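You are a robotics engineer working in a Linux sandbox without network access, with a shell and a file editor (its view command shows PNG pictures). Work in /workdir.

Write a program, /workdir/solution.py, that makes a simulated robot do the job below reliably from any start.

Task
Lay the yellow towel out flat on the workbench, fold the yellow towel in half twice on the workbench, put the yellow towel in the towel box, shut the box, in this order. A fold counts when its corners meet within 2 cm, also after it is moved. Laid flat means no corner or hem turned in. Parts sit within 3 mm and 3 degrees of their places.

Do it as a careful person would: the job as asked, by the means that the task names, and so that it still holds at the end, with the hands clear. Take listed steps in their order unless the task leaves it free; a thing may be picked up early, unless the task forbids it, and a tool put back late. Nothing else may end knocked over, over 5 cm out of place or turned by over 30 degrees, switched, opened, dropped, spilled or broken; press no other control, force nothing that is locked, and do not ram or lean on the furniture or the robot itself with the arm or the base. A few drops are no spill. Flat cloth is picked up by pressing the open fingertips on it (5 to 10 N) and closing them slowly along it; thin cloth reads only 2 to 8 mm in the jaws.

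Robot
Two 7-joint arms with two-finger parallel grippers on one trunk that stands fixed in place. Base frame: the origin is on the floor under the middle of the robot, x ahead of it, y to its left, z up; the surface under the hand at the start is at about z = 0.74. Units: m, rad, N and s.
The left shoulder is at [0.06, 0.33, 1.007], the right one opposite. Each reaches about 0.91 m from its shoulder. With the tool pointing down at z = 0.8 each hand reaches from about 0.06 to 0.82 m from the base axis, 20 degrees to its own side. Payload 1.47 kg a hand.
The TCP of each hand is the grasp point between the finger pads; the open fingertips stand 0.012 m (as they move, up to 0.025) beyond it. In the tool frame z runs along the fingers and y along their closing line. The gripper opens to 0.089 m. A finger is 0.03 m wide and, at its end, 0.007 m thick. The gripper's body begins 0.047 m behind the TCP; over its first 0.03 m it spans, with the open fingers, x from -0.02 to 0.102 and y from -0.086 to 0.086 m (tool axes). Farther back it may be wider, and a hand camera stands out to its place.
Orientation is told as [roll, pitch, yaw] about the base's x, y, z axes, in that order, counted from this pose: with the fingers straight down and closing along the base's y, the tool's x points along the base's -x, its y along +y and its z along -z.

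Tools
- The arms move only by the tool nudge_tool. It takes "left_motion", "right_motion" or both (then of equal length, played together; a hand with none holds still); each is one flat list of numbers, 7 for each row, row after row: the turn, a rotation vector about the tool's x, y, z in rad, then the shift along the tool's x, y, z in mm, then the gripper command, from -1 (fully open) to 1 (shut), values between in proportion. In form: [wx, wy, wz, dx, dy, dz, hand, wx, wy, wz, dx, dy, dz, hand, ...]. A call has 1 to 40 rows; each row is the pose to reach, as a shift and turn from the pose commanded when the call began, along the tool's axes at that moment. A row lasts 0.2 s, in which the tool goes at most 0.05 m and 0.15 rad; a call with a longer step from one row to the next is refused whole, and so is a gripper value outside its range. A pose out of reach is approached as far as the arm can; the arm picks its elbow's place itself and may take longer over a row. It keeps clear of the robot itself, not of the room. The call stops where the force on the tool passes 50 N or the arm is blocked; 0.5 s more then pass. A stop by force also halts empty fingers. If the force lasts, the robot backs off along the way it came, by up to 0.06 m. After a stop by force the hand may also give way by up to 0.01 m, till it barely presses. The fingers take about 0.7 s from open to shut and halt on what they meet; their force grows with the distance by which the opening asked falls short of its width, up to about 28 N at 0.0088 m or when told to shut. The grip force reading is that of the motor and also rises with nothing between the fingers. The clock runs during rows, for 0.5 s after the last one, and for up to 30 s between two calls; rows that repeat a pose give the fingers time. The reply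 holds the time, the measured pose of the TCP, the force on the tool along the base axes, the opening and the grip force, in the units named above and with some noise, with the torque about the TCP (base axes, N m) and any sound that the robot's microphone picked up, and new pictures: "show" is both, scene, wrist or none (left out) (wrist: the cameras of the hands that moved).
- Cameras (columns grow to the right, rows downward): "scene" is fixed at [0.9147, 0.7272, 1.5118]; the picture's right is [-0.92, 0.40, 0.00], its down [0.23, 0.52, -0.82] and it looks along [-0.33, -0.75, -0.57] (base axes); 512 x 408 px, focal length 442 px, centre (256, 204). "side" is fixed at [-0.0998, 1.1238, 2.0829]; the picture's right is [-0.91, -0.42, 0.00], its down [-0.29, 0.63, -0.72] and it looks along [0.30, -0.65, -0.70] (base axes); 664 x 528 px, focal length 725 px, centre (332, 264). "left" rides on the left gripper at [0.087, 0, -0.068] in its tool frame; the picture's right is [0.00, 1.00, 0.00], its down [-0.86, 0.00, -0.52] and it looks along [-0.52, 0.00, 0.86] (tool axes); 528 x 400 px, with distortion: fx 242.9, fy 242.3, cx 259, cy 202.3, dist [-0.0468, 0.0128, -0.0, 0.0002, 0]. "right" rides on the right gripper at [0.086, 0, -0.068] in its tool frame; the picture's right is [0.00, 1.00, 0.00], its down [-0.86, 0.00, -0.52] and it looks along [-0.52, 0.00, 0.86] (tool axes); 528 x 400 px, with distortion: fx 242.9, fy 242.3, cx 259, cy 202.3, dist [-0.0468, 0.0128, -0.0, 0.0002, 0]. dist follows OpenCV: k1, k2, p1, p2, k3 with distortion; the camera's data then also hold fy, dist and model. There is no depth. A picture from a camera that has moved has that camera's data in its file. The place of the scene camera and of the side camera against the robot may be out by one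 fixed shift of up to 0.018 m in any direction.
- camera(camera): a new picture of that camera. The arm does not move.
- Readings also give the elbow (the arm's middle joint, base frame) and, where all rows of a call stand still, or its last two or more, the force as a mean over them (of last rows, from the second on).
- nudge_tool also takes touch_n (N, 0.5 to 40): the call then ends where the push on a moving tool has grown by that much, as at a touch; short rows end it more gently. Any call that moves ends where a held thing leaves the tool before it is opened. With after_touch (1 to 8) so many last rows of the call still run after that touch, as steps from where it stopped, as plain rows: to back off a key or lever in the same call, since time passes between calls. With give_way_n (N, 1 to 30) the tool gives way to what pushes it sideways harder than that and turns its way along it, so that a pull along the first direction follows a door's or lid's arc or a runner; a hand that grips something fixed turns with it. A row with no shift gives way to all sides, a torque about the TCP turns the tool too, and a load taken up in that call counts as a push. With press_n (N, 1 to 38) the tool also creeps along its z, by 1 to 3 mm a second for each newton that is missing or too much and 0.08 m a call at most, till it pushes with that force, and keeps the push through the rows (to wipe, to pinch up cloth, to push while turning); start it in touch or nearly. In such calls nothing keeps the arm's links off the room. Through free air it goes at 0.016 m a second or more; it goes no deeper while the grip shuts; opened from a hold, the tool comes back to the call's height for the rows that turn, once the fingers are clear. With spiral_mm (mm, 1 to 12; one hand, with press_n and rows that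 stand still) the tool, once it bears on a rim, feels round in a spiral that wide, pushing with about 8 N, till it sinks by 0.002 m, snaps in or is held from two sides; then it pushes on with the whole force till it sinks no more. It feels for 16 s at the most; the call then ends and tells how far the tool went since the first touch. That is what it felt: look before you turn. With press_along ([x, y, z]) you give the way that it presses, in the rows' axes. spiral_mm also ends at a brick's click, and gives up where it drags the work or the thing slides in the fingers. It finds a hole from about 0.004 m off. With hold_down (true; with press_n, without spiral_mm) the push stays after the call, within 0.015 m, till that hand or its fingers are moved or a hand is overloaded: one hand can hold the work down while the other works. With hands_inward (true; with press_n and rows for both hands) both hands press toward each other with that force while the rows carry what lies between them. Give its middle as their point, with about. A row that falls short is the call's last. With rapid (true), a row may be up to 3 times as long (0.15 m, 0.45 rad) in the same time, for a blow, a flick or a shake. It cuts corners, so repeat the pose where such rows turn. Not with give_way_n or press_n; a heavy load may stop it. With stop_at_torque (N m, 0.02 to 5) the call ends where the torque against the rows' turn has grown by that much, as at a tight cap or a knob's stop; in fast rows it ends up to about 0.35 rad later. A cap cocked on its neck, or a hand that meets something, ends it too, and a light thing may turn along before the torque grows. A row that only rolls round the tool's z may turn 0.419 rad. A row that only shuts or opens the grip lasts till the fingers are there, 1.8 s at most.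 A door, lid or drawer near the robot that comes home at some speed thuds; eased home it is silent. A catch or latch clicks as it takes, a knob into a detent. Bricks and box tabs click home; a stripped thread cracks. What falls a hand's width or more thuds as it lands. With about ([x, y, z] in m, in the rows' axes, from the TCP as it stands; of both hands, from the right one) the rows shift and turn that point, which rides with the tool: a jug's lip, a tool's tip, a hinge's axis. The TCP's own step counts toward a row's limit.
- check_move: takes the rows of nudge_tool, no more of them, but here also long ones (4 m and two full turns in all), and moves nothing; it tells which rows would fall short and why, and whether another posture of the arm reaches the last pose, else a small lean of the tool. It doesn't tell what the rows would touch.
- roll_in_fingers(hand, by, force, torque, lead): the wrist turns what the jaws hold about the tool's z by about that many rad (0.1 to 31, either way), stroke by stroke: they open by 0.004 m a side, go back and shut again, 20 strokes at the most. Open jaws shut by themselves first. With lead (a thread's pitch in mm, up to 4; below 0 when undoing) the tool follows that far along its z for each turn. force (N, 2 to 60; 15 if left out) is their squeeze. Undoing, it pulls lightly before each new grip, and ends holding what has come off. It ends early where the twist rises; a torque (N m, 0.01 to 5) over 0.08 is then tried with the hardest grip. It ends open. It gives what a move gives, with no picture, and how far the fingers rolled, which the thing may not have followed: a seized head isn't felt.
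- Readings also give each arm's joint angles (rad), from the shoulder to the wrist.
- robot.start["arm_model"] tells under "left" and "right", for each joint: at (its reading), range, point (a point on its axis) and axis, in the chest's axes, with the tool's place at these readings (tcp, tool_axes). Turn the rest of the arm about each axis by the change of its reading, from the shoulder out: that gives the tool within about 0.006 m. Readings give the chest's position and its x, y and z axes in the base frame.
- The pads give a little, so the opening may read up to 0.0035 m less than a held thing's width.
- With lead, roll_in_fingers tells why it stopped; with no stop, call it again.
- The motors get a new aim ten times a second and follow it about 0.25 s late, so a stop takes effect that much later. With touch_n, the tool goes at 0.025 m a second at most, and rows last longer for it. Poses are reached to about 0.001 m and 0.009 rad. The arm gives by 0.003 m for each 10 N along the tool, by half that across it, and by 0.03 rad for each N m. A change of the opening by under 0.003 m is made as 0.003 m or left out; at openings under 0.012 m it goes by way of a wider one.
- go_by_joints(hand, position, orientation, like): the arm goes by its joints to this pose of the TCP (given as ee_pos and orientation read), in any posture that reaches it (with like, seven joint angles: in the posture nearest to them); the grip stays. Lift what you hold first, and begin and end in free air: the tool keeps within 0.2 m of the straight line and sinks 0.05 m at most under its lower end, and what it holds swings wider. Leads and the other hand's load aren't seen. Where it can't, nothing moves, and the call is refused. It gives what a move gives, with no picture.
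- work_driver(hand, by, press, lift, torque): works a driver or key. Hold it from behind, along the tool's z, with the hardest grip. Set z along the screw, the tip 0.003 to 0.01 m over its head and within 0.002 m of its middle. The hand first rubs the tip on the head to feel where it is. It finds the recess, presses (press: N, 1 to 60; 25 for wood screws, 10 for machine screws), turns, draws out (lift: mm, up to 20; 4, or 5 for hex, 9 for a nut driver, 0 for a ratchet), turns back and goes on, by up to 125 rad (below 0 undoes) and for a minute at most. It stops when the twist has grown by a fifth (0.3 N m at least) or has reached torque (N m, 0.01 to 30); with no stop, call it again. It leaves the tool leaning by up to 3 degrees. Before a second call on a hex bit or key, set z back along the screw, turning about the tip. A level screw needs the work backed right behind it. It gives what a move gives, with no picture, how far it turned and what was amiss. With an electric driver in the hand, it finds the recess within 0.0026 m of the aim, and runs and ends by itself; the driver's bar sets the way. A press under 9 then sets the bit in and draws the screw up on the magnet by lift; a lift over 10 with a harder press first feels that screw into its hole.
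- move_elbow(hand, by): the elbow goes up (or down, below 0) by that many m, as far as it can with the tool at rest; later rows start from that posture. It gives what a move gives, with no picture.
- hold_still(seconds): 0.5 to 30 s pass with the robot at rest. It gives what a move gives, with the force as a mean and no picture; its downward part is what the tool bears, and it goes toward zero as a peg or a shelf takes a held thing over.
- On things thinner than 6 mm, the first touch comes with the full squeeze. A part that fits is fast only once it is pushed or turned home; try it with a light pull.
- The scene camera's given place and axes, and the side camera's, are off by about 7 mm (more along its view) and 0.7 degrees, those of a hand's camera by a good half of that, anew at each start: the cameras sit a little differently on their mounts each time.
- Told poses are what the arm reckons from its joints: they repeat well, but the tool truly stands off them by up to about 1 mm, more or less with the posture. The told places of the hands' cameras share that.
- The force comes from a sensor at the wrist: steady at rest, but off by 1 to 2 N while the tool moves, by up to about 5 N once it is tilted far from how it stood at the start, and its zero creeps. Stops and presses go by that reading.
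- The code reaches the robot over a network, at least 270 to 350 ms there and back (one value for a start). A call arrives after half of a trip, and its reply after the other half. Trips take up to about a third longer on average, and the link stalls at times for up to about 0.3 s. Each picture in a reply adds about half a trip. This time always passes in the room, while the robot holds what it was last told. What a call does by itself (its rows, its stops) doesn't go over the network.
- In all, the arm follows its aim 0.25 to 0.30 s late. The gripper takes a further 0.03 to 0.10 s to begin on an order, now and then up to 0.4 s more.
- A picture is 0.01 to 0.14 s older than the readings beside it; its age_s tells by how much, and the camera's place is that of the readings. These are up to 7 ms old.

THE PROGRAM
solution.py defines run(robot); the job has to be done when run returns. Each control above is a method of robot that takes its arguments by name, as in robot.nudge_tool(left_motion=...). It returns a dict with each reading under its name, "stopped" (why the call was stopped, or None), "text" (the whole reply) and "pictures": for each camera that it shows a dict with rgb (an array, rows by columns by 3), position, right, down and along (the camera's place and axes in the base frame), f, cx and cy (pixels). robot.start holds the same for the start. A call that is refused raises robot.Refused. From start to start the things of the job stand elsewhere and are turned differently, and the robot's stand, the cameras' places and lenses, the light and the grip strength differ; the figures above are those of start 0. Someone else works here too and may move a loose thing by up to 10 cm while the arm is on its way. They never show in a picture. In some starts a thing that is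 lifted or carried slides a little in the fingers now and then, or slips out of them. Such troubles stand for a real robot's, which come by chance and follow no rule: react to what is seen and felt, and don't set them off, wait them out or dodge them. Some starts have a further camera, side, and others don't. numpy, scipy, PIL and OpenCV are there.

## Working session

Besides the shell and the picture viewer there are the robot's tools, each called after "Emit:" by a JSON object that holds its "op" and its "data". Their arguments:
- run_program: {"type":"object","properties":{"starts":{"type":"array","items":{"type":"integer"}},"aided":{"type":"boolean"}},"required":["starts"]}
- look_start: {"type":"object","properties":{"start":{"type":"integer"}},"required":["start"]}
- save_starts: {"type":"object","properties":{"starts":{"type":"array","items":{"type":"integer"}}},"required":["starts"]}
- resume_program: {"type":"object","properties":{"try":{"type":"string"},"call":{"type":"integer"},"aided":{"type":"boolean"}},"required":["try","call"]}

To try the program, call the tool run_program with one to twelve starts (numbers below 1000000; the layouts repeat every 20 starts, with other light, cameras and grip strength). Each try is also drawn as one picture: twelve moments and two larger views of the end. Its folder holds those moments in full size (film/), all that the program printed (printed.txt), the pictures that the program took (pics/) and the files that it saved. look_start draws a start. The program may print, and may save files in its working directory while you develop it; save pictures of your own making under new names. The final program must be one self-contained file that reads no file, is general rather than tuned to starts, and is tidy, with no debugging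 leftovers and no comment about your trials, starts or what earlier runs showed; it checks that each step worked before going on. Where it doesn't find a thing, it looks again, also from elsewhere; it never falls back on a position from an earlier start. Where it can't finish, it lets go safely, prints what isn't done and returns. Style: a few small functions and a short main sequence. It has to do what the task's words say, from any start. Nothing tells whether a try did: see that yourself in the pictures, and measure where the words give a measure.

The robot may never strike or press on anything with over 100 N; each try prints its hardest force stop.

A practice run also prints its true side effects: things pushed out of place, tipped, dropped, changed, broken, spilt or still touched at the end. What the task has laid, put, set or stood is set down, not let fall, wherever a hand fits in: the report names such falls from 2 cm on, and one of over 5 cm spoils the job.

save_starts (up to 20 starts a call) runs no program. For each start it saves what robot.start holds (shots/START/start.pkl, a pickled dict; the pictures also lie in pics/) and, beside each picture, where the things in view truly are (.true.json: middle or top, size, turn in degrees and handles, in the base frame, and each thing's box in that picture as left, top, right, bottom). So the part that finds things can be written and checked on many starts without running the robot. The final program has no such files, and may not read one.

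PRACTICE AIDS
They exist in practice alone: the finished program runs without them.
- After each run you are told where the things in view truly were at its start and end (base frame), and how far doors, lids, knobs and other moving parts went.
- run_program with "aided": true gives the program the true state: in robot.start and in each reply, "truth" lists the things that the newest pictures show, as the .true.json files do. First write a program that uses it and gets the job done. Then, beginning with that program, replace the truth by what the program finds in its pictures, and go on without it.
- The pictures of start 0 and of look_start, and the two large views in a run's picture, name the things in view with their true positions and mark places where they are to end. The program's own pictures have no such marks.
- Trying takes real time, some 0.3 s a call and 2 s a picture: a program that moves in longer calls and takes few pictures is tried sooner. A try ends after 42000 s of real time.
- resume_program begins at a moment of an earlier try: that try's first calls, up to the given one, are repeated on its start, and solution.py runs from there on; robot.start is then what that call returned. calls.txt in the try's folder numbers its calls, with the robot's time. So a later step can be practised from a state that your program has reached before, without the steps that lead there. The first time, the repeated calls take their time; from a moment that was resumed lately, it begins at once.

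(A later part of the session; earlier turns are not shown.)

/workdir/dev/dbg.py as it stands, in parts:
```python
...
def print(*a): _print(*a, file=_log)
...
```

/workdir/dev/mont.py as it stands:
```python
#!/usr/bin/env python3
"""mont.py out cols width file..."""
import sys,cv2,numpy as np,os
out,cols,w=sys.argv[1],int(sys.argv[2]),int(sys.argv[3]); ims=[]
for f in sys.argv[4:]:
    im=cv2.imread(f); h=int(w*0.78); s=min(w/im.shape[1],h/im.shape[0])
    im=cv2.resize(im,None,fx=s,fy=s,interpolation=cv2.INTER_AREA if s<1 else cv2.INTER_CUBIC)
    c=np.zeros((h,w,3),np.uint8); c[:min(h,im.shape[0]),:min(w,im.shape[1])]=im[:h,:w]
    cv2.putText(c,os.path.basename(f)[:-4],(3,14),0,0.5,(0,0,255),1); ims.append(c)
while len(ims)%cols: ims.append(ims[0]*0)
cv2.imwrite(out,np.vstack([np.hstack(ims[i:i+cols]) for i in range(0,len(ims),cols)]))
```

```bash
cd /workdir && cat src/e_fold.py src/f_lid.py src/g_main.py
```

```text
# ---------------------------------------------------------------- folding

def check_folded(rig, near, size, layers):
    """The corners of the folded towel, if it has the size it should have."""
    patch = find_towel(rig, near, "right", layers)
    if (patch.size > size + 0.03).any() or (patch.size < size - 0.02).any() or patch.area < 0.88 * patch.size.prod():
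        raise Trouble("the layers of the fold do not meet")
    return rectangle_of(patch)


def fold_lengthwise(rig, site, quad):
    """Lifts the middles of the short hems and draws the hanging halves down, one on the other."""
    across = unit(quad[0] + quad[3] - quad[1] - quad[2])
    ahead = vec(across[1], -across[0])
    way = 1.0 if (quad[2] + quad[3] - quad[0] - quad[1]) @ across > 0 else -1.0
    spots = {h: ((a + b) / 2 - SIDE[h] * 0.022 * across + way * 0.008 * ahead, heading(ahead) + SIDE[h] * np.pi / 2)
             for h, a, b in (("left", quad[0], quad[3]), ("right", quad[1], quad[2]))}
    pinch(rig, spots, 0.04)
    spacing = np.linalg.norm(spots["left"][0] - spots["right"][0])
    yaws = {h: SIDE[h] * np.pi / 2 for h in HANDS}
    x, y = site.near + 0.14 - 0.02 * (way - 1), site.right + TOWEL[0] / 2 + 0.06
    stations = [both_at(x + way * dx, y, spacing, z, yaws) for dx, z in ((0.14, 0.93), (0.09, 0.89), (0.0, 0.795), (-0.07, 0.775))]
    carry(rig, in_turn([{h: changed(rig.aim[h], z=0.82) for h in HANDS}, stations[0]]), 0.15, rest=2)
    carry(rig, in_turn(stations[1:]), 0.15)
    rig.set_gap(HANDS, 0.06)
    return check_folded(rig, vec(x, y), TOWEL * (1, 0.5), 2), way


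def edge_pinch(rig, edge, inward, depth, layers):
    """The inner finger pins the layers while the outer one scoops them up from the bench."""
    pin = vec(*(edge + depth * inward), BENCH + layers * LAYER - 0.0007)
    yaw = -np.pi + wrapped(closing_yaw(inward), np.pi)

    def at(gap):
        tilt = min(0.48, np.arcsin((pin[2] - BENCH - 0.001) / (gap + FINGER)))
        p = pose((0, 0), 0, yaw, gap, inward * tilt)
        p[:3] = pin - vec(*(inward * np.cos(tilt)), np.sin(tilt)) * gap / 2 - axes_of(p)[:, 2] * tip_length(gap)
        return p

    closing = [at(gap) for gap in np.linspace(depth + 0.007, 0.011 + 0.0037 * layers, 8)]
    rig.travel({"right": changed(closing[0], rise=0.006 * layers)})
    rig.move({"right": closing[:1]}, speed=0.03, rest=1)
    rig.play({"right": closing[1:] + [changed(closing[-1], gap=0)]})
    if not rig.holds("right"):
        raise Trouble("the fingers found no cloth")
    return changed(rig.aim["right"], lean=(0, 0))


def fold_across(rig, quad, hems):
    """Turns the right end of the folded strip over onto its left end; hems tells on which side its corners lie."""
    left, right = (quad[3], quad[2]) if hems > 0 else (quad[0], quad[1])
    across = unit(left - right)
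    to_middle = -hems * 0.068 * vec(across[1], -across[0])
    depth = 0.048
    start = edge_pinch(rig, right + to_middle, across, depth, 2)
    end = changed(start, xy=left + to_middle - (depth + 0.004) * across + 0.04 * to_middle, z=0.795)
    arc = ((0.06, 0.035), (0.42, 0.13), (0.6, 0.13), (0.97, 0.025), (1, 0))
    carry(rig, {"right": [changed(start + (end - start) * share, rise=rise) for share, rise in arc]}, 0.15)
    rig.set_gap(["right"], 0.055)
    rig.move({"right": [changed(end, xy=end[:2] + 0.05 * across, gap=0.055)]}, speed=0.06)
    return left + to_middle - TOWEL[0] / 4 * across


def stow(rig, site, quad):
    """Carries the packet by its open end, which keeps the corners together, and lays it taut in the box."""
    across = unit(quad[0] + quad[3] - quad[1] - quad[2])
    held = edge_pinch(rig, (quad[0] + quad[3]) / 2, -across, 0.05, 4)
    lift = ((0.02, 0.82), (0.12, 0.94), (0.12, 1.02))
    carry(rig, {"right": [changed(held, xy=held[:2] - shift * across, z=z) for shift, z in lift]}, 0.15)
    at = lambda x, z, gap=0: pose(site.box[:2] + (x + gap / 2) * along(site.box[2]), z, site.box[2] - 1.5 * np.pi, gap)
    carry(rig, {"right": [at(-0.092, 1.02)]}, 0.18, rest=2)
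    carry(rig, {"right": [at(*point) for point in ((-0.092, 0.935), (-0.04, 0.90), (0.015, 0.845), (0.048, 0.80), (0.05, 0.785))]}, 0.1)
    rig.play({"right": [at(0.044, 0.785, gap) for gap in np.linspace(0.012, 0.052, 7)]})
    rig.move({"right": [at(0.044, 0.835, 0.052)]}, speed=0.06)


def is_stowed(rig, site):
    """Whether a packet of the right size lies within the box's walls."""
    site.box = find_box(rig, site.box)
    patches = look_at(rig, "right", site.box[:2], 1.0, grip_yaw("right", site.box)).patches("towel", BENCH + 0.022)
    inside = footprint(site.box, BOX - 0.01)
    return bool(patches) and beyond_hull(patches[0].outline, inside).max() < 0.004 and np.abs(patches[0].size - TOWEL / 2).max() < 0.03


# ---------------------------------------------------------------- the lid

def holds_lid(rig, hand):
    return rig.aim[hand][6] == 0 and abs(rig.gap(hand) - KNOB) < 0.005


def take_lid(rig, hand, place, highest=LID_TOP):
    """Feels for the plate beside the knob and grips the knob; returns the hand's pose."""
    yaw = grip_yaw(hand, place)
    rig.travel({hand: pose(place, highest + tip_length(0.06) + 0.035, yaw, 0.06)})
    if not rig.touch_down(hand, LID_TOP + tip_length(0.06) - 0.005, 3) or rig.aim[hand][2] > highest + tip_length(0.06) + 0.008:
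        raise Trouble("the fingers did not come down beside the knob")
    at = pose(place, rig.aim[hand][2] + 0.002 + tip_length(KNOB) - tip_length(0.06), yaw, 0.06)
    rig.play({hand: [at, at, changed(at, gap=0)]})
    if not holds_lid(rig, hand):
        raise Trouble("the fingers missed the knob")
    return rig.aim[hand]


def set_lid_down(rig, hand, over):
    carry(rig, {hand: [changed(rig.aim[hand], z=over[2]), over]}, 0.15)
    rig.touch_down(hand, BENCH + 0.03, 7)
    rig.set_gap([hand], 0.06)


def shift_lid(rig, site, goal):
    """The left hand sets the lid down elsewhere on the bench."""
    site.lid = find_lid(rig, "left", site.lid)
    at = take_lid(rig, "left", site.lid)
    set_lid_down(rig, "left", changed(at, xy=goal[:2], yaw=at[3] + wrapped(goal[2] - site.lid[2], np.pi), rise=0.04))
    site.lid = find_lid(rig, "left", goal)


def free_box(rig, site):
    """Lays the lid back on the bench if it has fallen on the box or against it."""
    yaw = grip_yaw("right", site.box)
    knobs = look_at(rig, "right", site.box[:2] + (0, 0.13), 1.08, yaw).knobs(RIM)
    if knobs and np.linalg.norm(knobs[0] - site.box[:2]) < 0.28:
        knobs = look_at(rig, "right", knobs[0] + 0.11 * along(yaw), 1.08, yaw).knobs(RIM) or knobs
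        at = take_lid(rig, "right", vec(*knobs[0], site.box[2]), RIM + 0.025)
        site.lid = vec(site.box[0] - 0.01, site.box[1] + 0.37, site.box[2])
        set_lid_down(rig, "right", changed(at, xy=site.lid[:2], z=RIM + 0.11))


def make_room(rig, site):
    """Moves the lid aside if the towel could not be spread between it and the box."""
    if footprint(site.lid)[:, 1].min() - site.right < TOWEL[0] + 0.10:
        goals = [vec(site.lid[0] - back, site.right + TOWEL[0] + 0.12 + BOX[0] / 2, np.pi / 2) for back in (0, 0.02, 0.04)]
        shift_lid(rig, site, min(goals, key=lambda goal: overlap(footprint(goal), site.tray)))


def lid_in_hand(rig, yaw, drop):
    """Centre, yaw, height and slopes of the held lid's top, which is expected by drop under the TCP."""
    position = rig.measured("right")[0]
    top = position[2] - drop
    patch = max(rig.look("right").patches("wood", top), key=lambda p: len(p.slopes), default=None)
    if patch is not None and holds_lid(rig, "right"):
        seen, share = fit_block(patch, vec(*position[:2], yaw), (top - PLATE, top), 0.02)
        if share > 0.85 and np.linalg.norm(seen[:2] - position[:2]) < 0.02 and abs(seen[3]) < 0.02:
            return seen + vec(0, 0, 0, top, 0, 0)
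    raise Trouble("the lid does not sit as it should")


def seat_lid(rig, box, see):
    """Lines the held lid up with the box, lowers it and eases it off any rim that it rides on."""
    beside = 0.02 * along(rig.aim["right"][3] + np.pi)
    for _ in range(3):
        lid, now = see(), rig.aim["right"]
        shift, turn = box[:2] + beside - lid[:2], wrapped(box[2] - lid[2], np.pi)
        now = changed(now, xy=rig.measured("right")[0][:2] + shift, yaw=now[3] + turn, lean=now[4:6] - lid[4:])
        if np.linalg.norm(shift) < 0.002 and max(abs(turn), *abs(lid[4:])) < 0.012:
            break
        carry(rig, {"right": [now]}, 0.08, rest=1)
    seated = changed(now, xy=now[:2] - beside, rise=RIM + PLATE - lid[3])
    for _ in range(4):
        carry(rig, {"right": [changed(seated, rise=0.011)]}, 0.08, rest=1)
        rig.move({"right": [changed(seated, rise=-0.004)]}, speed=0.025, touch_n=4)
        rig.play({"right": [rig.aim["right"]] * 4}, press_n=4)
        lid = see()
        if lid[3] + np.abs(lid[4:]) @ BOX / 2 < RIM + PLATE + 0.0035:
            return
        seated[:2] -= 0.0015 * unit(lid[4:])
    raise Trouble("the lid does not sink into the box")


def shut_box(rig, site):
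    """Takes the lid by its knob and seats it on the box."""
    if np.linalg.norm(site.lid[:2] - SHOULDER["right"][:2]) > 0.67:
        shift_lid(rig, site, vec(site.box[0] - 0.03, max(site.middle + 0.05, -0.1), np.pi / 2))
        site.box = find_box(rig, site.box)
    box, site.lid = site.box, find_lid(rig, "right", site.lid)
    at = take_lid(rig, "right", site.lid)
    drop = at[2] - LID_TOP
    bias = (lid_in_hand(rig, site.lid[2], drop) - vec(0, 0, 0, LID_TOP, 0, 0)) * vec(0, 0, 0, 1, 0, 0)
    over = pose(box[:2] + (0, 0.02), at[2] + RIM - BENCH + 0.025, grip_yaw("right", box), 0)
    turned = changed(over, xy=box[:2] + (0, 0.31), z=at[2] + 0.04)
    carry(rig, {"right": [changed(at, rise=0.04), turned, changed(over, xy=box[:2] + (0, 0.24))]}, 0.18)
    carry(rig, {"right": [over]}, 0.15, rest=1)
    seat_lid(rig, box, lambda: lid_in_hand(rig, box[2], drop) - bias)
    rig.set_gap(["right"], 0.06)


# ---------------------------------------------------------------- the job

def pack_towel(rig, site):
    make_room(rig, site)
    flat = lay_flat(rig, site)
    strip, hems = fold_lengthwise(rig, site, flat)
    packet = fold_across(rig, strip, hems)
    site.box = find_box(rig, site.box)
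    stow(rig, site, check_folded(rig, packet, TOWEL / 2, 4))


def do_job(rig, site):
    packed = False
    for _ in range(8):
        try:
            if packed:
                free_box(rig, site)
            else:
                pack_towel(rig, site)
            packed = is_stowed(rig, site)
            if packed:
                return shut_box(rig, site)
        except Trouble as trouble:
            recover(rig, site, trouble)
    raise Trouble("the box is not shut" if packed else "the towel does not lie folded in the box")


def run(robot):
    rig = Rig(robot)
    try:
        do_job(rig, Site(rig))
        print("The towel lies folded in the shut box.")
    except Trouble as trouble:
        print("Not done:", trouble)
    rig.travel({})
```

```bash
cd /workdir && cat dev/kx.py dev/k1.py dev/k2.py; cat dev/mk2.sh; cat dev/dbg.py
```

```text
BOXX, BOXY = .417, -.535
IDS = [3, 0, 1, 2]
F = lambda v: str(np.round(1000 * np.array(v)).astype(int).tolist()).replace(' ', '')
def corners(rig, cam='right', tag=''):
    rig.look(cam); C = np.array(rig.truth['yellow towel']['own_corners'])
    if IDS: rig.ids = IDS
    if not hasattr(rig, 'ids'): print('IDS', [int(np.argmax(C[:, :2] @ w)) for w in ((-1, 1), (-1, -1), (1, -1), (1, 1))]); rig.ids = [np.argmax(C[:, :2] @ w) for w in ((-1, 1), (-1, -1), (1, -1), (1, 1))]
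    C = C[rig.ids]; C0 = C
    if abs(C[:, 1].mean() - BOXY) < 0.1: C = np.column_stack([-C[:, 1] + BOXY, C[:, 0] - BOXX, C[:, 2]])
    rel = ['A1', F(C[3] - (0, 0, .743)), 'A2', F(C[0] - C[3])] + (['| B1', F(C[2] - (0, 0, .743)), 'B2', F(C[1] - C[2])] if np.linalg.norm(C[2] - C[3]) > 0.1 else ['B2', F(C[1] - C[3]), 'B1', F(C[2] - C[3]), 'MAX', F(max(np.linalg.norm((a - b)[:2]) for a in C for b in C))])
    print(f'{tag:9s} t={rig.reply["time_s"]:.0f}', *rel, 'top', F(rig.truth['yellow towel']['top_z'] - .746), 'w', F([rig.gap(h) for h in HANDS]), 'Fz', [round(float(rig.force(h)[2]), 1) for h in HANDS]); return C0
def scoop(rig, edges, depth, layers, bundle=None, sink=0.0007):
    ways = {}
    for hand, (edge, inward, yaw0) in edges.items():
        pin = vec(*(edge + depth * inward), BENCH + layers * LAYER - sink)
        yaw = yaw0 + wrapped(closing_yaw(inward) - yaw0, np.pi)
        def at(gap):
            tilt = min(0.48, np.arcsin((pin[2] - BENCH - 0.001) / (gap + FINGER)))
            p = pose((0, 0), 0, yaw, gap, inward * tilt)
            p[:3] = pin - vec(*(inward * np.cos(tilt)), np.sin(tilt)) * gap / 2 - axes_of(p)[:, 2] * tip_length(gap)
            return p
        ways[hand] = [at(gap) for gap in np.linspace(depth + 0.007, bundle or 0.011 + 0.0037 * layers, 8)]
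    rig.travel({h: changed(w[0], rise=0.024) for h, w in ways.items()})
    rig.move({h: w[:1] for h, w in ways.items()}, speed=0.03, rest=1)
    corners(rig, tag='down')
    rig.play({h: w[1:] + [changed(w[-1], gap=0)] for h, w in ways.items()})
    return {h: changed(rig.aim[h], lean=(0, 0)) for h in ways}
def finger_pose(xy, z, yaw, gap, toward, tilt):
    """pose with the tip of the finger on the side `toward` at (xy, z); fingers lean toward it by tilt"""
    p = pose((0, 0), 0, yaw, gap, toward * tilt)
    p[:3] = vec(*xy, z) - vec(*(toward * np.cos(tilt)), np.sin(tilt)) * gap / 2 - axes_of(p)[:, 2] * tip_length(gap)
    return p

def flip(rig, jobs, way, d, layers, spare, yaws, apex=0.055, steps=True):
    log = (lambda tag: corners(rig, 'right', tag)) if steps else (lambda tag: 0)
    start = scoop(rig, {h: (a, way, yaws[h]) for h, (a, b) in jobs.items()}, d, layers); log('pinched')
    stack = 2 * layers * LAYER
    at = lambda h, dx, z, gap: finger_pose(jobs[h][1] + (dx - d - spare) * way, BENCH + stack + z, start[h][3], gap, -way, 0)
    end = {h: at(h, 0, 0.012, 0) for h in jobs}
    arc = ((0.06, 0.03), (0.3, apex), (0.75, 0.8 * apex), (0.97, 0.015), (1, 0))
    carry(rig, {h: [changed(start[h] + (end[h] - start[h]) * s, rise=r) for s, r in arc] for h in jobs}, 0.15); log('over')
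    rig.move({h: [at(h, 0, 0, 0)] for h in jobs}, speed=0.04); log('pinned')
    wide = d + 0.013
    rig.play({h: [at(h, -0.003 * layers, 0, g) for g in np.linspace(0.008 * layers, wide, 5)] for h in jobs}); log('open')
    rig.move({h: [at(h, -0.008, 0.02, wide), at(h, 0.3 * d, 0.018, wide), at(h, 0.75 * d, 0.008, wide), at(h, 0.8 * d, 0, wide)] for h in jobs}, speed=0.06); log('pat')
    rig.move({h: [at(h, 0.8 * d, 0.03, wide)] for h in jobs}, speed=0.1)
def flip2(rig, C, d=0.045, off=0.06, spare=0.008, **k):
    across = unit(C[3, :2] - C[2, :2]); mid = -off * A(across[1], -across[0])
    flip(rig, {'right': (C[2, :2] + mid, C[3, :2] + mid)}, across, d, 2, spare, {'right': -PI}, **k)
    look_at(rig, 'right', C[3, :2] + mid - 0.1 * across, 1.0); return corners(rig, tag='fold2')
def run(robot):
    rig = Rig(robot); rig.aside['right'] = -0.55
    C = corners(rig); C = flip2(rig, C, apex=0.07)
def probe(rig, xy, yaw, floor):
    z0 = floor + tip_length(0.004)
    rig.move({'right': [changed(rig.aim['right'], z=z0 + 0.035), pose(xy, z0 + 0.035, yaw, 0.004), pose(xy, z0 + 0.024, yaw, 0.004)]}, speed=0.1)
    hit = rig.touch_down('right', z0 - 0.003, 2)
    return F(rig.measured('right')[0][2] - z0) + f'/{rig.force("right")[2]:.1f}'
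def run(robot):
    rig = Rig(robot); rig.aside['right'] = -0.55; box = A(BOXX, BOXY); X = A(1, 0); d = 0.065
    C = corners(rig); across = A(0, 1); log = lambda tag: corners(rig, 'right', tag)
    edge = A(C[3, 0] - 0.06, C[:, 1].max())
    held = scoop(rig, {'right': (edge, -across, -PI)}, d, 4)['right']; log('pinched')
    lift = ((0.02, 0.82), (0.10, 0.92), (0.10, 0.98))
    carry(rig, {"right": [changed(held, xy=held[:2] - shift * across, z=z) for shift, z in lift]}, 0.15); log('hang')
    at = lambda x, z, gap=0, tilt=0: finger_pose(box + x * X, BENCH + 0.005 + z, -1.5 * PI, gap, -X, tilt)
    carry(rig, {"right": [at(-0.15, 0.22)]}, 0.18, rest=2)
    carry(rig, {"right": [at(-0.14, 0.17), at(-0.10, 0.11), at(-0.05, 0.075)]}, 0.1); log('comb')
    carry(rig, {"right": [at(0.01, 0.045), at(0.033, 0.028)]}, 0.1); log('in')
    rig.move({"right": [at(0.033, 0.016)]}, speed=0.04); log('pinned')
    rig.play({"right": [at(0.028, 0.016, g) for g in np.linspace(0.016, 0.066, 6)]}); log('open')
    rig.move({"right": [at(0.026, 0.08, 0.066)]}, speed=0.06); log('up')
    rig.move({"right": [at(0.025, 0.08, 0.01), at(0.025, 0.045, 0.01), at(0.065, 0.035, 0.01), at(0.075, 0.017, 0.01)]}, speed=0.08); log('pat')
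    rig.move({"right": [at(0.075, 0.08, 0.01)]}, speed=0.08)
    look_at(rig, 'right', box, 0.95, -1.5 * PI); C = log('stowed')
    x, y = C[:, 0].max(), C[:, 1].min()
    rig.travel({'right': pose(A(x, y + 0.02), 0.83, -1.5 * PI, 0.004)})
    for s in (0.002, 0.007, 0.012, 0.018, 0.03): print('probe', s, probe(rig, A(x - s + 0.009, y + 0.02), -1.5 * PI, .745))
    log('probed')
#!/bin/sh
cd /workdir; cat src/[a-y]_*.py dev/dbg.py $(for f in "$@"; do echo dev/$f.py; done) > solution.py; python3 -c "import ast;ast.parse(open('solution.py').read())"; date

import time
np.set_printoptions(precision=4, suppress=True, linewidth=200)
_log = open('log.txt', 'w', buffering=1); _print = print
def print(*a): _print(*a, file=_log)
_Rig = Rig
class Rig(_Rig):
    def __init__(s, robot):
        s.truth = {}; s.t0 = time.time(); s.note(robot.start); s.elbow = 0
        _Rig.__init__(s, robot)
    def note(s, r):
        for t in r.get('truth') or []: s.truth[t['name']] = t
    def play(s, paths, **kw):
        try: return _Rig.play(s, paths, **kw)
        finally:
            s.elbow = min(s.elbow, s.reply['right_elbow'][1])
            extra = [l for l in s.reply['text'].split('\n') if not l.startswith(('time_s', 'left_', 'right_', 'chest')) and 'joints allow' not in l and 'as much as was asked' not in l]
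            if extra: print('   !!', s.reply['time_s'], ' | '.join(extra)); s.say('after')
    def swing(s, hand, goal):
        print('   swing', hand, goal); _Rig.swing(s, hand, goal); s.say('swung', [hand])
    def look(s, cam):
        r = s.robot.camera(camera=cam); s.note(r)
        if cam in HANDS:
            d = np.array(r[cam + '_ee_pos']) - s.reply[cam + '_ee_pos'] if cam + '_ee_pos' in r else A(0, 0, 0)
            if np.linalg.norm(d) > 0.0007: print('   settle', d)
        return View(r['pictures'][cam], s.mount.get(cam, np.zeros(6)))
    def say(s, tag, hands=HANDS):
        r = s.reply; f = lambda v, n=3: str(np.round(v, n).tolist()).replace(' ', '')
        print(f"[{tag}] t={r['time_s']} wall={time.time()-s.t0:.0f} elb={s.elbow:.2f}", *[f"| {h[0]} {f(r[h+'_ee_pos'])} w={r[h+'_grip_width']} j={f(r[h+'_joint angles'],1)}" for h in hands])
    def towel(s, cam=None):
        if cam: s.look(cam)
        t = s.truth.get('yellow towel')
        if not t: return
        C = np.array(t['own_corners'])
        print('    true', str(t['own_corners']).replace(' ', ''), 'top', t['top_z'], 'open', t['lies_open'], *([] if np.ptp(C[:, :2], axis=0).max() < 0.07 else [[round(1000 * np.linalg.norm(C[a] - C[b])) for a, b in ((0, 1), (2, 3), (1, 2), (3, 0), (0, 2), (1, 3))]]),
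              *([] if np.ptp(C[:, :2], axis=0).max() >= 0.07 else ['REL', str(np.round(1000 * (C[np.argsort(C[:, 2])] - C[np.argmin(C[:, 2])])[1:]).astype(int).tolist()).replace(' ', ''), 'MAX', round(1000 * max(np.linalg.norm((a - b)[:2]) for a in C for b in C))])); return t
A = vec; PI = np.pi
def _wrap(name, after):
    f = globals().get(name)
    if f is None: return
    def g(*a, **k):
        r = f(*a, **k); after(r, *a, **k); return r
    globals()[name] = g
def _before(name, before):
    f = globals().get(name)
    if f is None: return
    def g(*a, **k):
        before(*a, **k); return f(*a, **k)
    globals()[name] = g
_wrap('find_towel', lambda p, rig, *a: (rig.say('towel', []), print(f'    seen a={p.area/TOWEL.prod():.3f} size={p.size} mid={p.middle} clear={p.clear.mean():.2f}', *[f'({c.tip[0]:.3f},{c.tip[1]:.3f})f{c.flaw:.1f}{_which(rig, c.tip)}' for c in corners_of(p.outline)]), rig.towel()))
for _n, _t in (('find_lid', 'towel box lid'), ('find_box', 'towel box')):
    _wrap(_n, lambda p, rig, *a, _n=_n, _t=_t: print('   ', _n[5:], p, 'true', {k: v for k, v in rig.truth.get(_t, {}).items() if k in ('centre', 'top', 'yaw', 'tilt')}))
def _which(rig, xy):
    t = rig.truth.get('yellow towel')
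    if not t: return ''
    d = np.linalg.norm(np.array(t['own_corners'])[:, :2] - xy, axis=1); return f'c{np.argmin(d)}@{1000*d.min():.0f}'
_before('spread', lambda rig, site, l, r: print('== spread', *[f'({c.tip[0]:.2f},{c.tip[1]:.2f})f{c.flaw:.1f} {_which(rig, c.tip)}' for c in (l, r)], f'len {np.linalg.norm(l.tip - r.tip):.3f}'))
_before('trail', lambda rig, site, hand, xy, yaw, gap, *a: print('== trail', hand, 'heap' if gap > .05 else 'tip', np.round(xy, 2), _which(rig, xy)))
_wrap('fit_mount', lambda r, *a: print('    mount', *r))
_wrap('rectangle_of', lambda r, *a: print('    quad', str(np.round(r, 3).tolist()).replace(' ', '')))
_wrap('pinch', lambda r, rig, spots, *a: rig.say('pinched', list(spots)))
_wrap('edge_pinch', lambda r, rig, *a, **k: rig.say('edge pinched', ['right']))
_wrap('carry', lambda r, rig, ways, *a, **k: rig.say('carried' + (' taut' if r else ''), list(ways)))
_before('recover', lambda rig, *a: rig.say('RECOVER'))
for _n in ('fold_lengthwise', 'fold_across', 'stow', 'shift_lid', 'shut_box', 'free_box'): _before(_n, lambda *a, _n=_n, **k: print('==', _n))
_wrap('lid_in_hand', lambda r, rig, *a: print('    in hand', r, 'tcp', rig.measured('right')[0], 'F', rig.force('right'), {k: v for k, v in rig.truth.get('towel box lid', {}).items() if k in ('centre', 'yaw', 'tilt')}))
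_wrap('is_stowed', lambda r, rig, *a: (print('== stowed', r), rig.towel()))
_wrap('make_room', lambda r, rig, site: print('    site', site.near, site.right, site.left, site.middle))
```

```bash
cd /workdir; cat dev/k.sh dev/s.sh dev/brief.sh dev/last.sh
```

```text
#!/bin/sh
# k.sh n cols width : short log + montage
sh /workdir/dev/s.sh | grep -v '^\[carried\|^\[edge\|^    true\|^==\|quad'; [ -n "$1" ] && sh /workdir/dev/last.sh $1 $2 $3 || date
#!/bin/sh
# s.sh [rundir] : short log of the last run
d=${1:-$(ls /workdir/runs | tail -1)}
grep -v "seen\|settle\|^\[towel\]" /workdir/runs/$d/log.txt | sed 's/ j=\[[^]]*\]//g; s/ wall=[0-9]*//; s/ elb=[-0-9.]*//; s/d01,23|12,30|02,13//; s/\([^0-9]\)0\./\1./g' | cut -c1-170
#!/bin/sh
# brief.sh rundir : condensed log
grep -v "^    seen\|^    site" /workdir/runs/$1/log.txt | grep -v '^\[carried\]\|^\[after\]\|^\[towel\]\|    mount\|    box \[\|in hand\|    lid \[\|settle' | sed 's/ j=\[[^]]*\]//g; s/ wall=[0-9]*//; s/ elb=[-0-9.]*//; s/ size=\[[^]]*\]//; s/ mid=\[[^]]*\]//; s/d01,23|12,30|02,13//; s/0\.\([0-9]\)/.\1/g; s/ clear=1.00//' | cut -c1-190
#!/bin/sh
# last.sh [n pics] [cols] [width] [run dir]
d=${4:-$(ls -d /workdir/runs/* | tail -1)}; cd $d/pics
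/workdir/dev/mont.py /workdir/v/m.png ${2:-4} ${3:-440} $(ls *.png | grep -v '^000' | tail -${1:-12}); echo $d; date
```

```bash
cd /workdir && ls runs | grep ^025 | tr '\n' ' '; for d in runs/025_*; do echo; echo -n "$d: "; grep -h "^== spread\|^== trail\|Trying again\|^== fold_len\|^== stowed" $d/log.txt | sed 's/== spread.*/S/; s/== trail [a-z]* heap.*/H/; s/== trail [a-z]* tip.*/T/; s/Trying again: the fingers found no cloth/n/; s/Trying again: the cloth slipped.*/s/; s/Trying again: the layers.*/m/; s/Trying again: a pose.*/r/; s/Trying again.*/?/; s/== fold_len.*/[F]/; s/== stowed True/B/; s/== stowed False/b/' | tr -d '\n'; done; echo
```

```text
025_start0 025_start1 025_start10 025_start13 025_start14 025_start16 025_start2 025_start4 025_start5 025_start6 025_start7 025_start8 
runs/025_start0: HTSnSSHTSS[F]B
runs/025_start1: HTSS[F]B?B?B?B
runs/025_start10: ?HTS[F]nHTSSSSS[F]nHTSSSnSSnHSnSSS[F]nHT?TSS[F]nHTSS[F]?HSnSSnSnSHTSSS[F]B
runs/025_start13: ?HTSSnSS[F]mHSSSS[F]n[F]?HTSSS[F]n[F]mHSnSSSS[F]B
runs/025_start14: HTSnSnSSnSS[F]n[F]nHTSSSS[F]bHTSnSSSSSSnHTS?[F]B
runs/025_start16: HTSSnSSnHTSSS[F]mHTSnSSSS[F]nHTSSSSSS[F]nHTSSS[F]bHTS?S[F]B
runs/025_start2: HTSSSSHSSSSSSHSSSSHSn?HTSSS[F]B
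runs/025_start4: HTSS[F]B
runs/025_start5: HSnSSS[F]bHTSSSS[F]mHTnTnTSS[F]bHTnTnTSSS?SSHTSSSS[F]mHTSnSS[F]B
runs/025_start6: HTSS[F]mHTTSSnSS[F]n[F]n[F]mHTSSSSSHTSSS[F]
runs/025_start7: HSS[F]mHrTSSnSSSSSHTSS[F]mHS[F]B?B
runs/025_start8: HTSS[F]mHrTrTrTrTrHTS?TSS[F]mHTSSS[F]mHTS[F]bHTSnSS[F]mHTnTnTSnSnS?HTSSnSnSnS[F]bHTnTS?TSS[F]B
```

```bash
cd /workdir && for s in 0 14 5; do echo "### $s"; grep -B6 -A1 "found no cloth" runs/025_start$s/log.txt | grep -v "^    seen\|settle\|^\[towel\|quad\|^--" | sed 's/ j=\[[^]]*\]//g; s/ wall=[0-9]*//; s/ elb=[-0-9.]*//; s/0\.\([0-9]\)/.\1/g' | cut -c1-200 | grep -v "^\[carried\|Trying" | head -24; done
```

```text
### 0
    true [[.503,-.343,.743],[.333,-.389,.745],[.547,-.114,.743],[.499,-.029,.756]] top .774 open .56 [176, 98, 348, 314, 233, 397]
== spread (.47,.04)f1.0 c3@78 (.50,-.34)f1.3 c0@2 len .390
[RECOVER] t=102.5 | l [.472,.024,.776] w=.0 | r [.49,-.33,.768] w=.0045
### 14
    true [[.47,-.229,.743],[.316,-.355,.756],[.634,-.154,.743],[.579,-.02,.743]] top .772 open .52 [199, 145, 376, 236, 180, 426]
== spread (.64,-.15)f.9 c2@2 (.30,-.36)f3.9 c1@11 len .387
[RECOVER] t=126.4 | l [.617,-.15,.77] w=.0006 | r [.324,-.342,.771] w=.0064
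    true [[.47,-.232,.743],[.309,-.352,.743],[.626,-.168,.743],[.58,-.022,.743]] top .77 open .51 [201, 153, 367, 237, 169, 427]
== spread (.53,.02)f.9 c3@68 (.30,-.34)f3.7 c1@10 len .428
[RECOVER] t=146.7 | l [.529,.004,.783] w=.0 | r [.323,-.335,.772] w=.0032
    true [[.555,-.3,.743],[.315,-.426,.743],[.48,-.104,.743],[.354,.027,.743]] top .772 open .61 [271, 182, 362, 384, 210, 455]
== spread (.36,.03)f.9 c3@3 (.56,-.30)f.8 c0@2 len .384
[RECOVER] t=194.7 | l [.349,.009,.775] w=.0 | r [.538,-.292,.769] w=.0045
    true [[.306,-.382,.751],[.582,-.38,.747],[.583,.016,.743],[.314,.002,.759]] top .759 open 1.0 [276, 270, 396, 384, 485, 467]
== fold_lengthwise
[RECOVER] t=278.9 | l [.455,-.007,.77] w=.0061 | r [.453,-.359,.769] w=.0
    site .3 -.48988038 .026778633 -.20488038301467892
    true [[.313,-.386,.752],[.582,-.375,.747],[.568,.02,.743],[.315,.003,.756]] top .763 open .99 [269, 254, 395, 389, 480, 463]
== fold_lengthwise
[RECOVER] t=299.2 | l [.45,-.006,.77] w=.0067 | r [.456,-.357,.769] w=.0
    site .3 -.48988038 .026778633 -.20488038301467892
    true [[.54,-.094,.743],[.53,-.12,.743],[.339,-.248,.749],[.408,-.285,.774]] top .789 open .43 [28, 82, 230, 234, 253, 208]
== spread (.54,-.09)f1.2 c0@2 (.27,-.38)f3.5 c2@145 len .391
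[RECOVER] t=631.4 | l [.536,-.112,.772] w=.0032 | r [.292,-.372,.772] w=.0
    true [[.318,-.002,.743],[.569,-.096,.743],[.398,-.285,.765],[.449,-.353,.746]] top .778 open .53 [268, 87, 256, 375, 295, 284]
== spread (.32,-.00)f1.5 c0@4 (.45,-.35)f1.0 c3@3 len .374
[RECOVER] t=809.9 | l [.331,-.019,.776] w=.0 | r [.433,-.344,.769] w=.0064
### 5
    true [[.513,-.09,.747],[.512,.167,.765],[.463,.038,.743],[.318,-.089,.743]] top .791 open .34 [258, 193, 140, 195, 137, 322]
== spread (.51,.17)f2.4 c1@8 (.27,-.07)f1.2 c3@54 len .350
[RECOVER] t=10.8 | l [.501,.159,.776] w=.0032 | r [.284,-.065,.77] w=.0
    true [[.34,-.066,.743],[.405,-.044,.746],[.278,-.09,.743],[.297,-.092,.743]] top .791 open .25 [69, 19, 135, 50, 66, 118]
== trail right tip [ .41 -.06] c1@19
[RECOVER] t=566.1 | l [.38,.62,1.02] w=.0888 | r [.405,-.063,.775] w=.0
    true [[.343,-.053,.743],[.409,-.043,.752],[.284,-.074,.743],[.297,-.081,.743]] top .79 open .25 [67, 15, 129, 54, 63, 119]
== trail right tip [ .41 -.06] c1@18
[RECOVER] t=579.9 | l [.38,.62,1.02] w=.0888 | r [.409,-.061,.775] w=.0008
    true [[.401,-.105,.758],[.427,-.137,.75],[.401,-.085,.743],[.363,-.095,.752]] top .801 open .2 REL [[26,-52,7],[-38,-10,9],[0,-20,15]] MAX 77
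== trail right tip [ .39 -.1 ] c0@9
[RECOVER] t=794.0 | l [.38,.62,1.02] w=.0864 | r [.393,-.101,.777] w=.0
    true [[.409,-.103,.75],[.432,-.136,.749],[.407,-.084,.743],[.361,-.1,.747]] top .796 open .22 [40, 49, 58, 48, 20, 80]
== trail right tip [ .4 -.1] c0@10
[RECOVER] t=806.0 | l [.38,.62,1.02] w=.0864 | r [.399,-.1,.775] w=.0
    true [[.308,-.215,.763],[.428,.019,.75],[.616,.126,.746],[.574,-.015,.743]] top .777 open .46 [263, 147, 216, 333, 460, 150]
== spread (.62,.13)f1.1 c2@2 (.29,-.23)f4.9 c0@20 len .481
[RECOVER] t=1279.5 | l [.601,.116,.768] w=.0027 | r [.309,-.212,.77] w=.0
```

```bash
cd /workdir && cat > dev/qstat.py <<'E'
import glob,re,sys,numpy as np,json
np.set_printoptions(precision=1,suppress=True,linewidth=200)
R=[]
for f in sorted(glob.glob(f'runs/{sys.argv[1]}_*/log.txt')):
    L=open(f).read().split('\n'); t=None
    for i,l in enumerate(L):
        m=re.match(r'    true (\[\[.*?\]\]) top (\S+) open (\S+)',l)
        if m: t=np.array(json.loads(m[1])); op=float(m[3]); top=float(m[2])
        m=re.match(r'    quad (\S+)',l)
        if m and op>0.9:
            q=np.array(json.loads(m[1])); c=t[[np.argmin(np.linalg.norm(t[:,:2]-p,axis=1)) for p in q]]
            sides=np.linalg.norm(c[:,:2]-np.roll(c[:,:2],-1,0),axis=1)
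            sh=((c[0]+c[1]-c[2]-c[3])[:2]/2)@((c[3]-c[2])[:2]/np.linalg.norm((c[3]-c[2])[:2]))
            yaw=np.degrees(np.arctan2(*(c[3]-c[2])[:2]))
            R.append([*(1000*(q-c[:,:2])).ravel(),*(1000*(c[:,2]-.743)),*(1000*sides),1000*sh,yaw,100*op,1000*(top-.746),1000*c[:2,0].min(),1000*c[2:,0].max()])
R=np.array(R); print(len(R)); print('qNL qNR qFR qFL (xy) | z*4 | sides near,right,far,left | shear yaw open top nearx farx')
for n,v in (('mean',R.mean(0)),('sd',R.std(0)),('min',R.min(0)),('max',R.max(0))): print(n,v)
E
python3 dev/qstat.py 025; grep -n "scoop\|shear\|0.022\|0.02 " runs/031_start1/*.py 2>/dev/null | tail -8; ls runs/031_start1
```

```text
45
qNL qNR qFR qFL (xy) | z*4 | sides near,right,far,left | shear yaw open top nearx farx
mean [ -6.    4.8  -6.   -2.1   2.8  -0.4   3.5   1.    8.5   7.2   2.5   1.9 385.3 270.7 396.9 270.2  -1.2   0.2  99.7  10.7 306.1 586.6]
sd [ 3.7  4.   4.2  3.5  2.1  1.7  2.   2.8  6.3  5.4  3.2  3.3  4.7  4.2  3.   5.2  8.3  2.5  0.6  3.9 17.  12.7]
min [-13.   -9.  -17.   -9.   -2.   -4.   -1.   -4.    0.    0.    0.    0.  376.  257.  387.  253.6 -15.7 -11.1  97.    1.  235.  565. ]
max [  4.   14.    1.    5.    7.    4.    9.   14.   18.   20.   10.   15.  397.2 278.4 401.5 279.1  14.4   6.7 100.   17.  340.  620. ]
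1059:def scoop(rig, edges, depth, layers, bundle=None, sink=0.0007):
1084:def flip1(rig, C, shear=0.009, d=0.032):
1086:    near = {'left': C[0, :2] - 0.02 * Y, 'right': C[1, :2] + 0.02 * Y}; far = {'left': C[3, :2] + (shear - 0.022) * Y, 'right': C[2, :2] + (shear + 0.022) * Y}
1087:    start = scoop(rig, {h: (near[h], X, SIDE[h] * PI / 2) for h in HANDS}, d, 1)
1097:    start = scoop(rig, {'right': (C[2, :2] + mid, across, -PI)}, d, 2)['right']; corners(rig, tag='pinched')
1112:    C = corners(rig); X = A(1, 0); Y = A(0, 1); d = 0.032; shear = .009
1113:    near = {'left': C[0, :2] - 0.02 * Y, 'right': C[1, :2] + 0.02 * Y}; far = {'left': C[3, :2] + (shear - 0.022) * Y, 'right': C[2, :2] + (shear + 0.022) * Y}
1114:    start = scoop(rig, {h: (near[h], X, SIDE[h] * PI / 2) for h in HANDS}, d, 1)
calls.txt
film
film.png
log.txt
pics
printed.txt
solution.py
```

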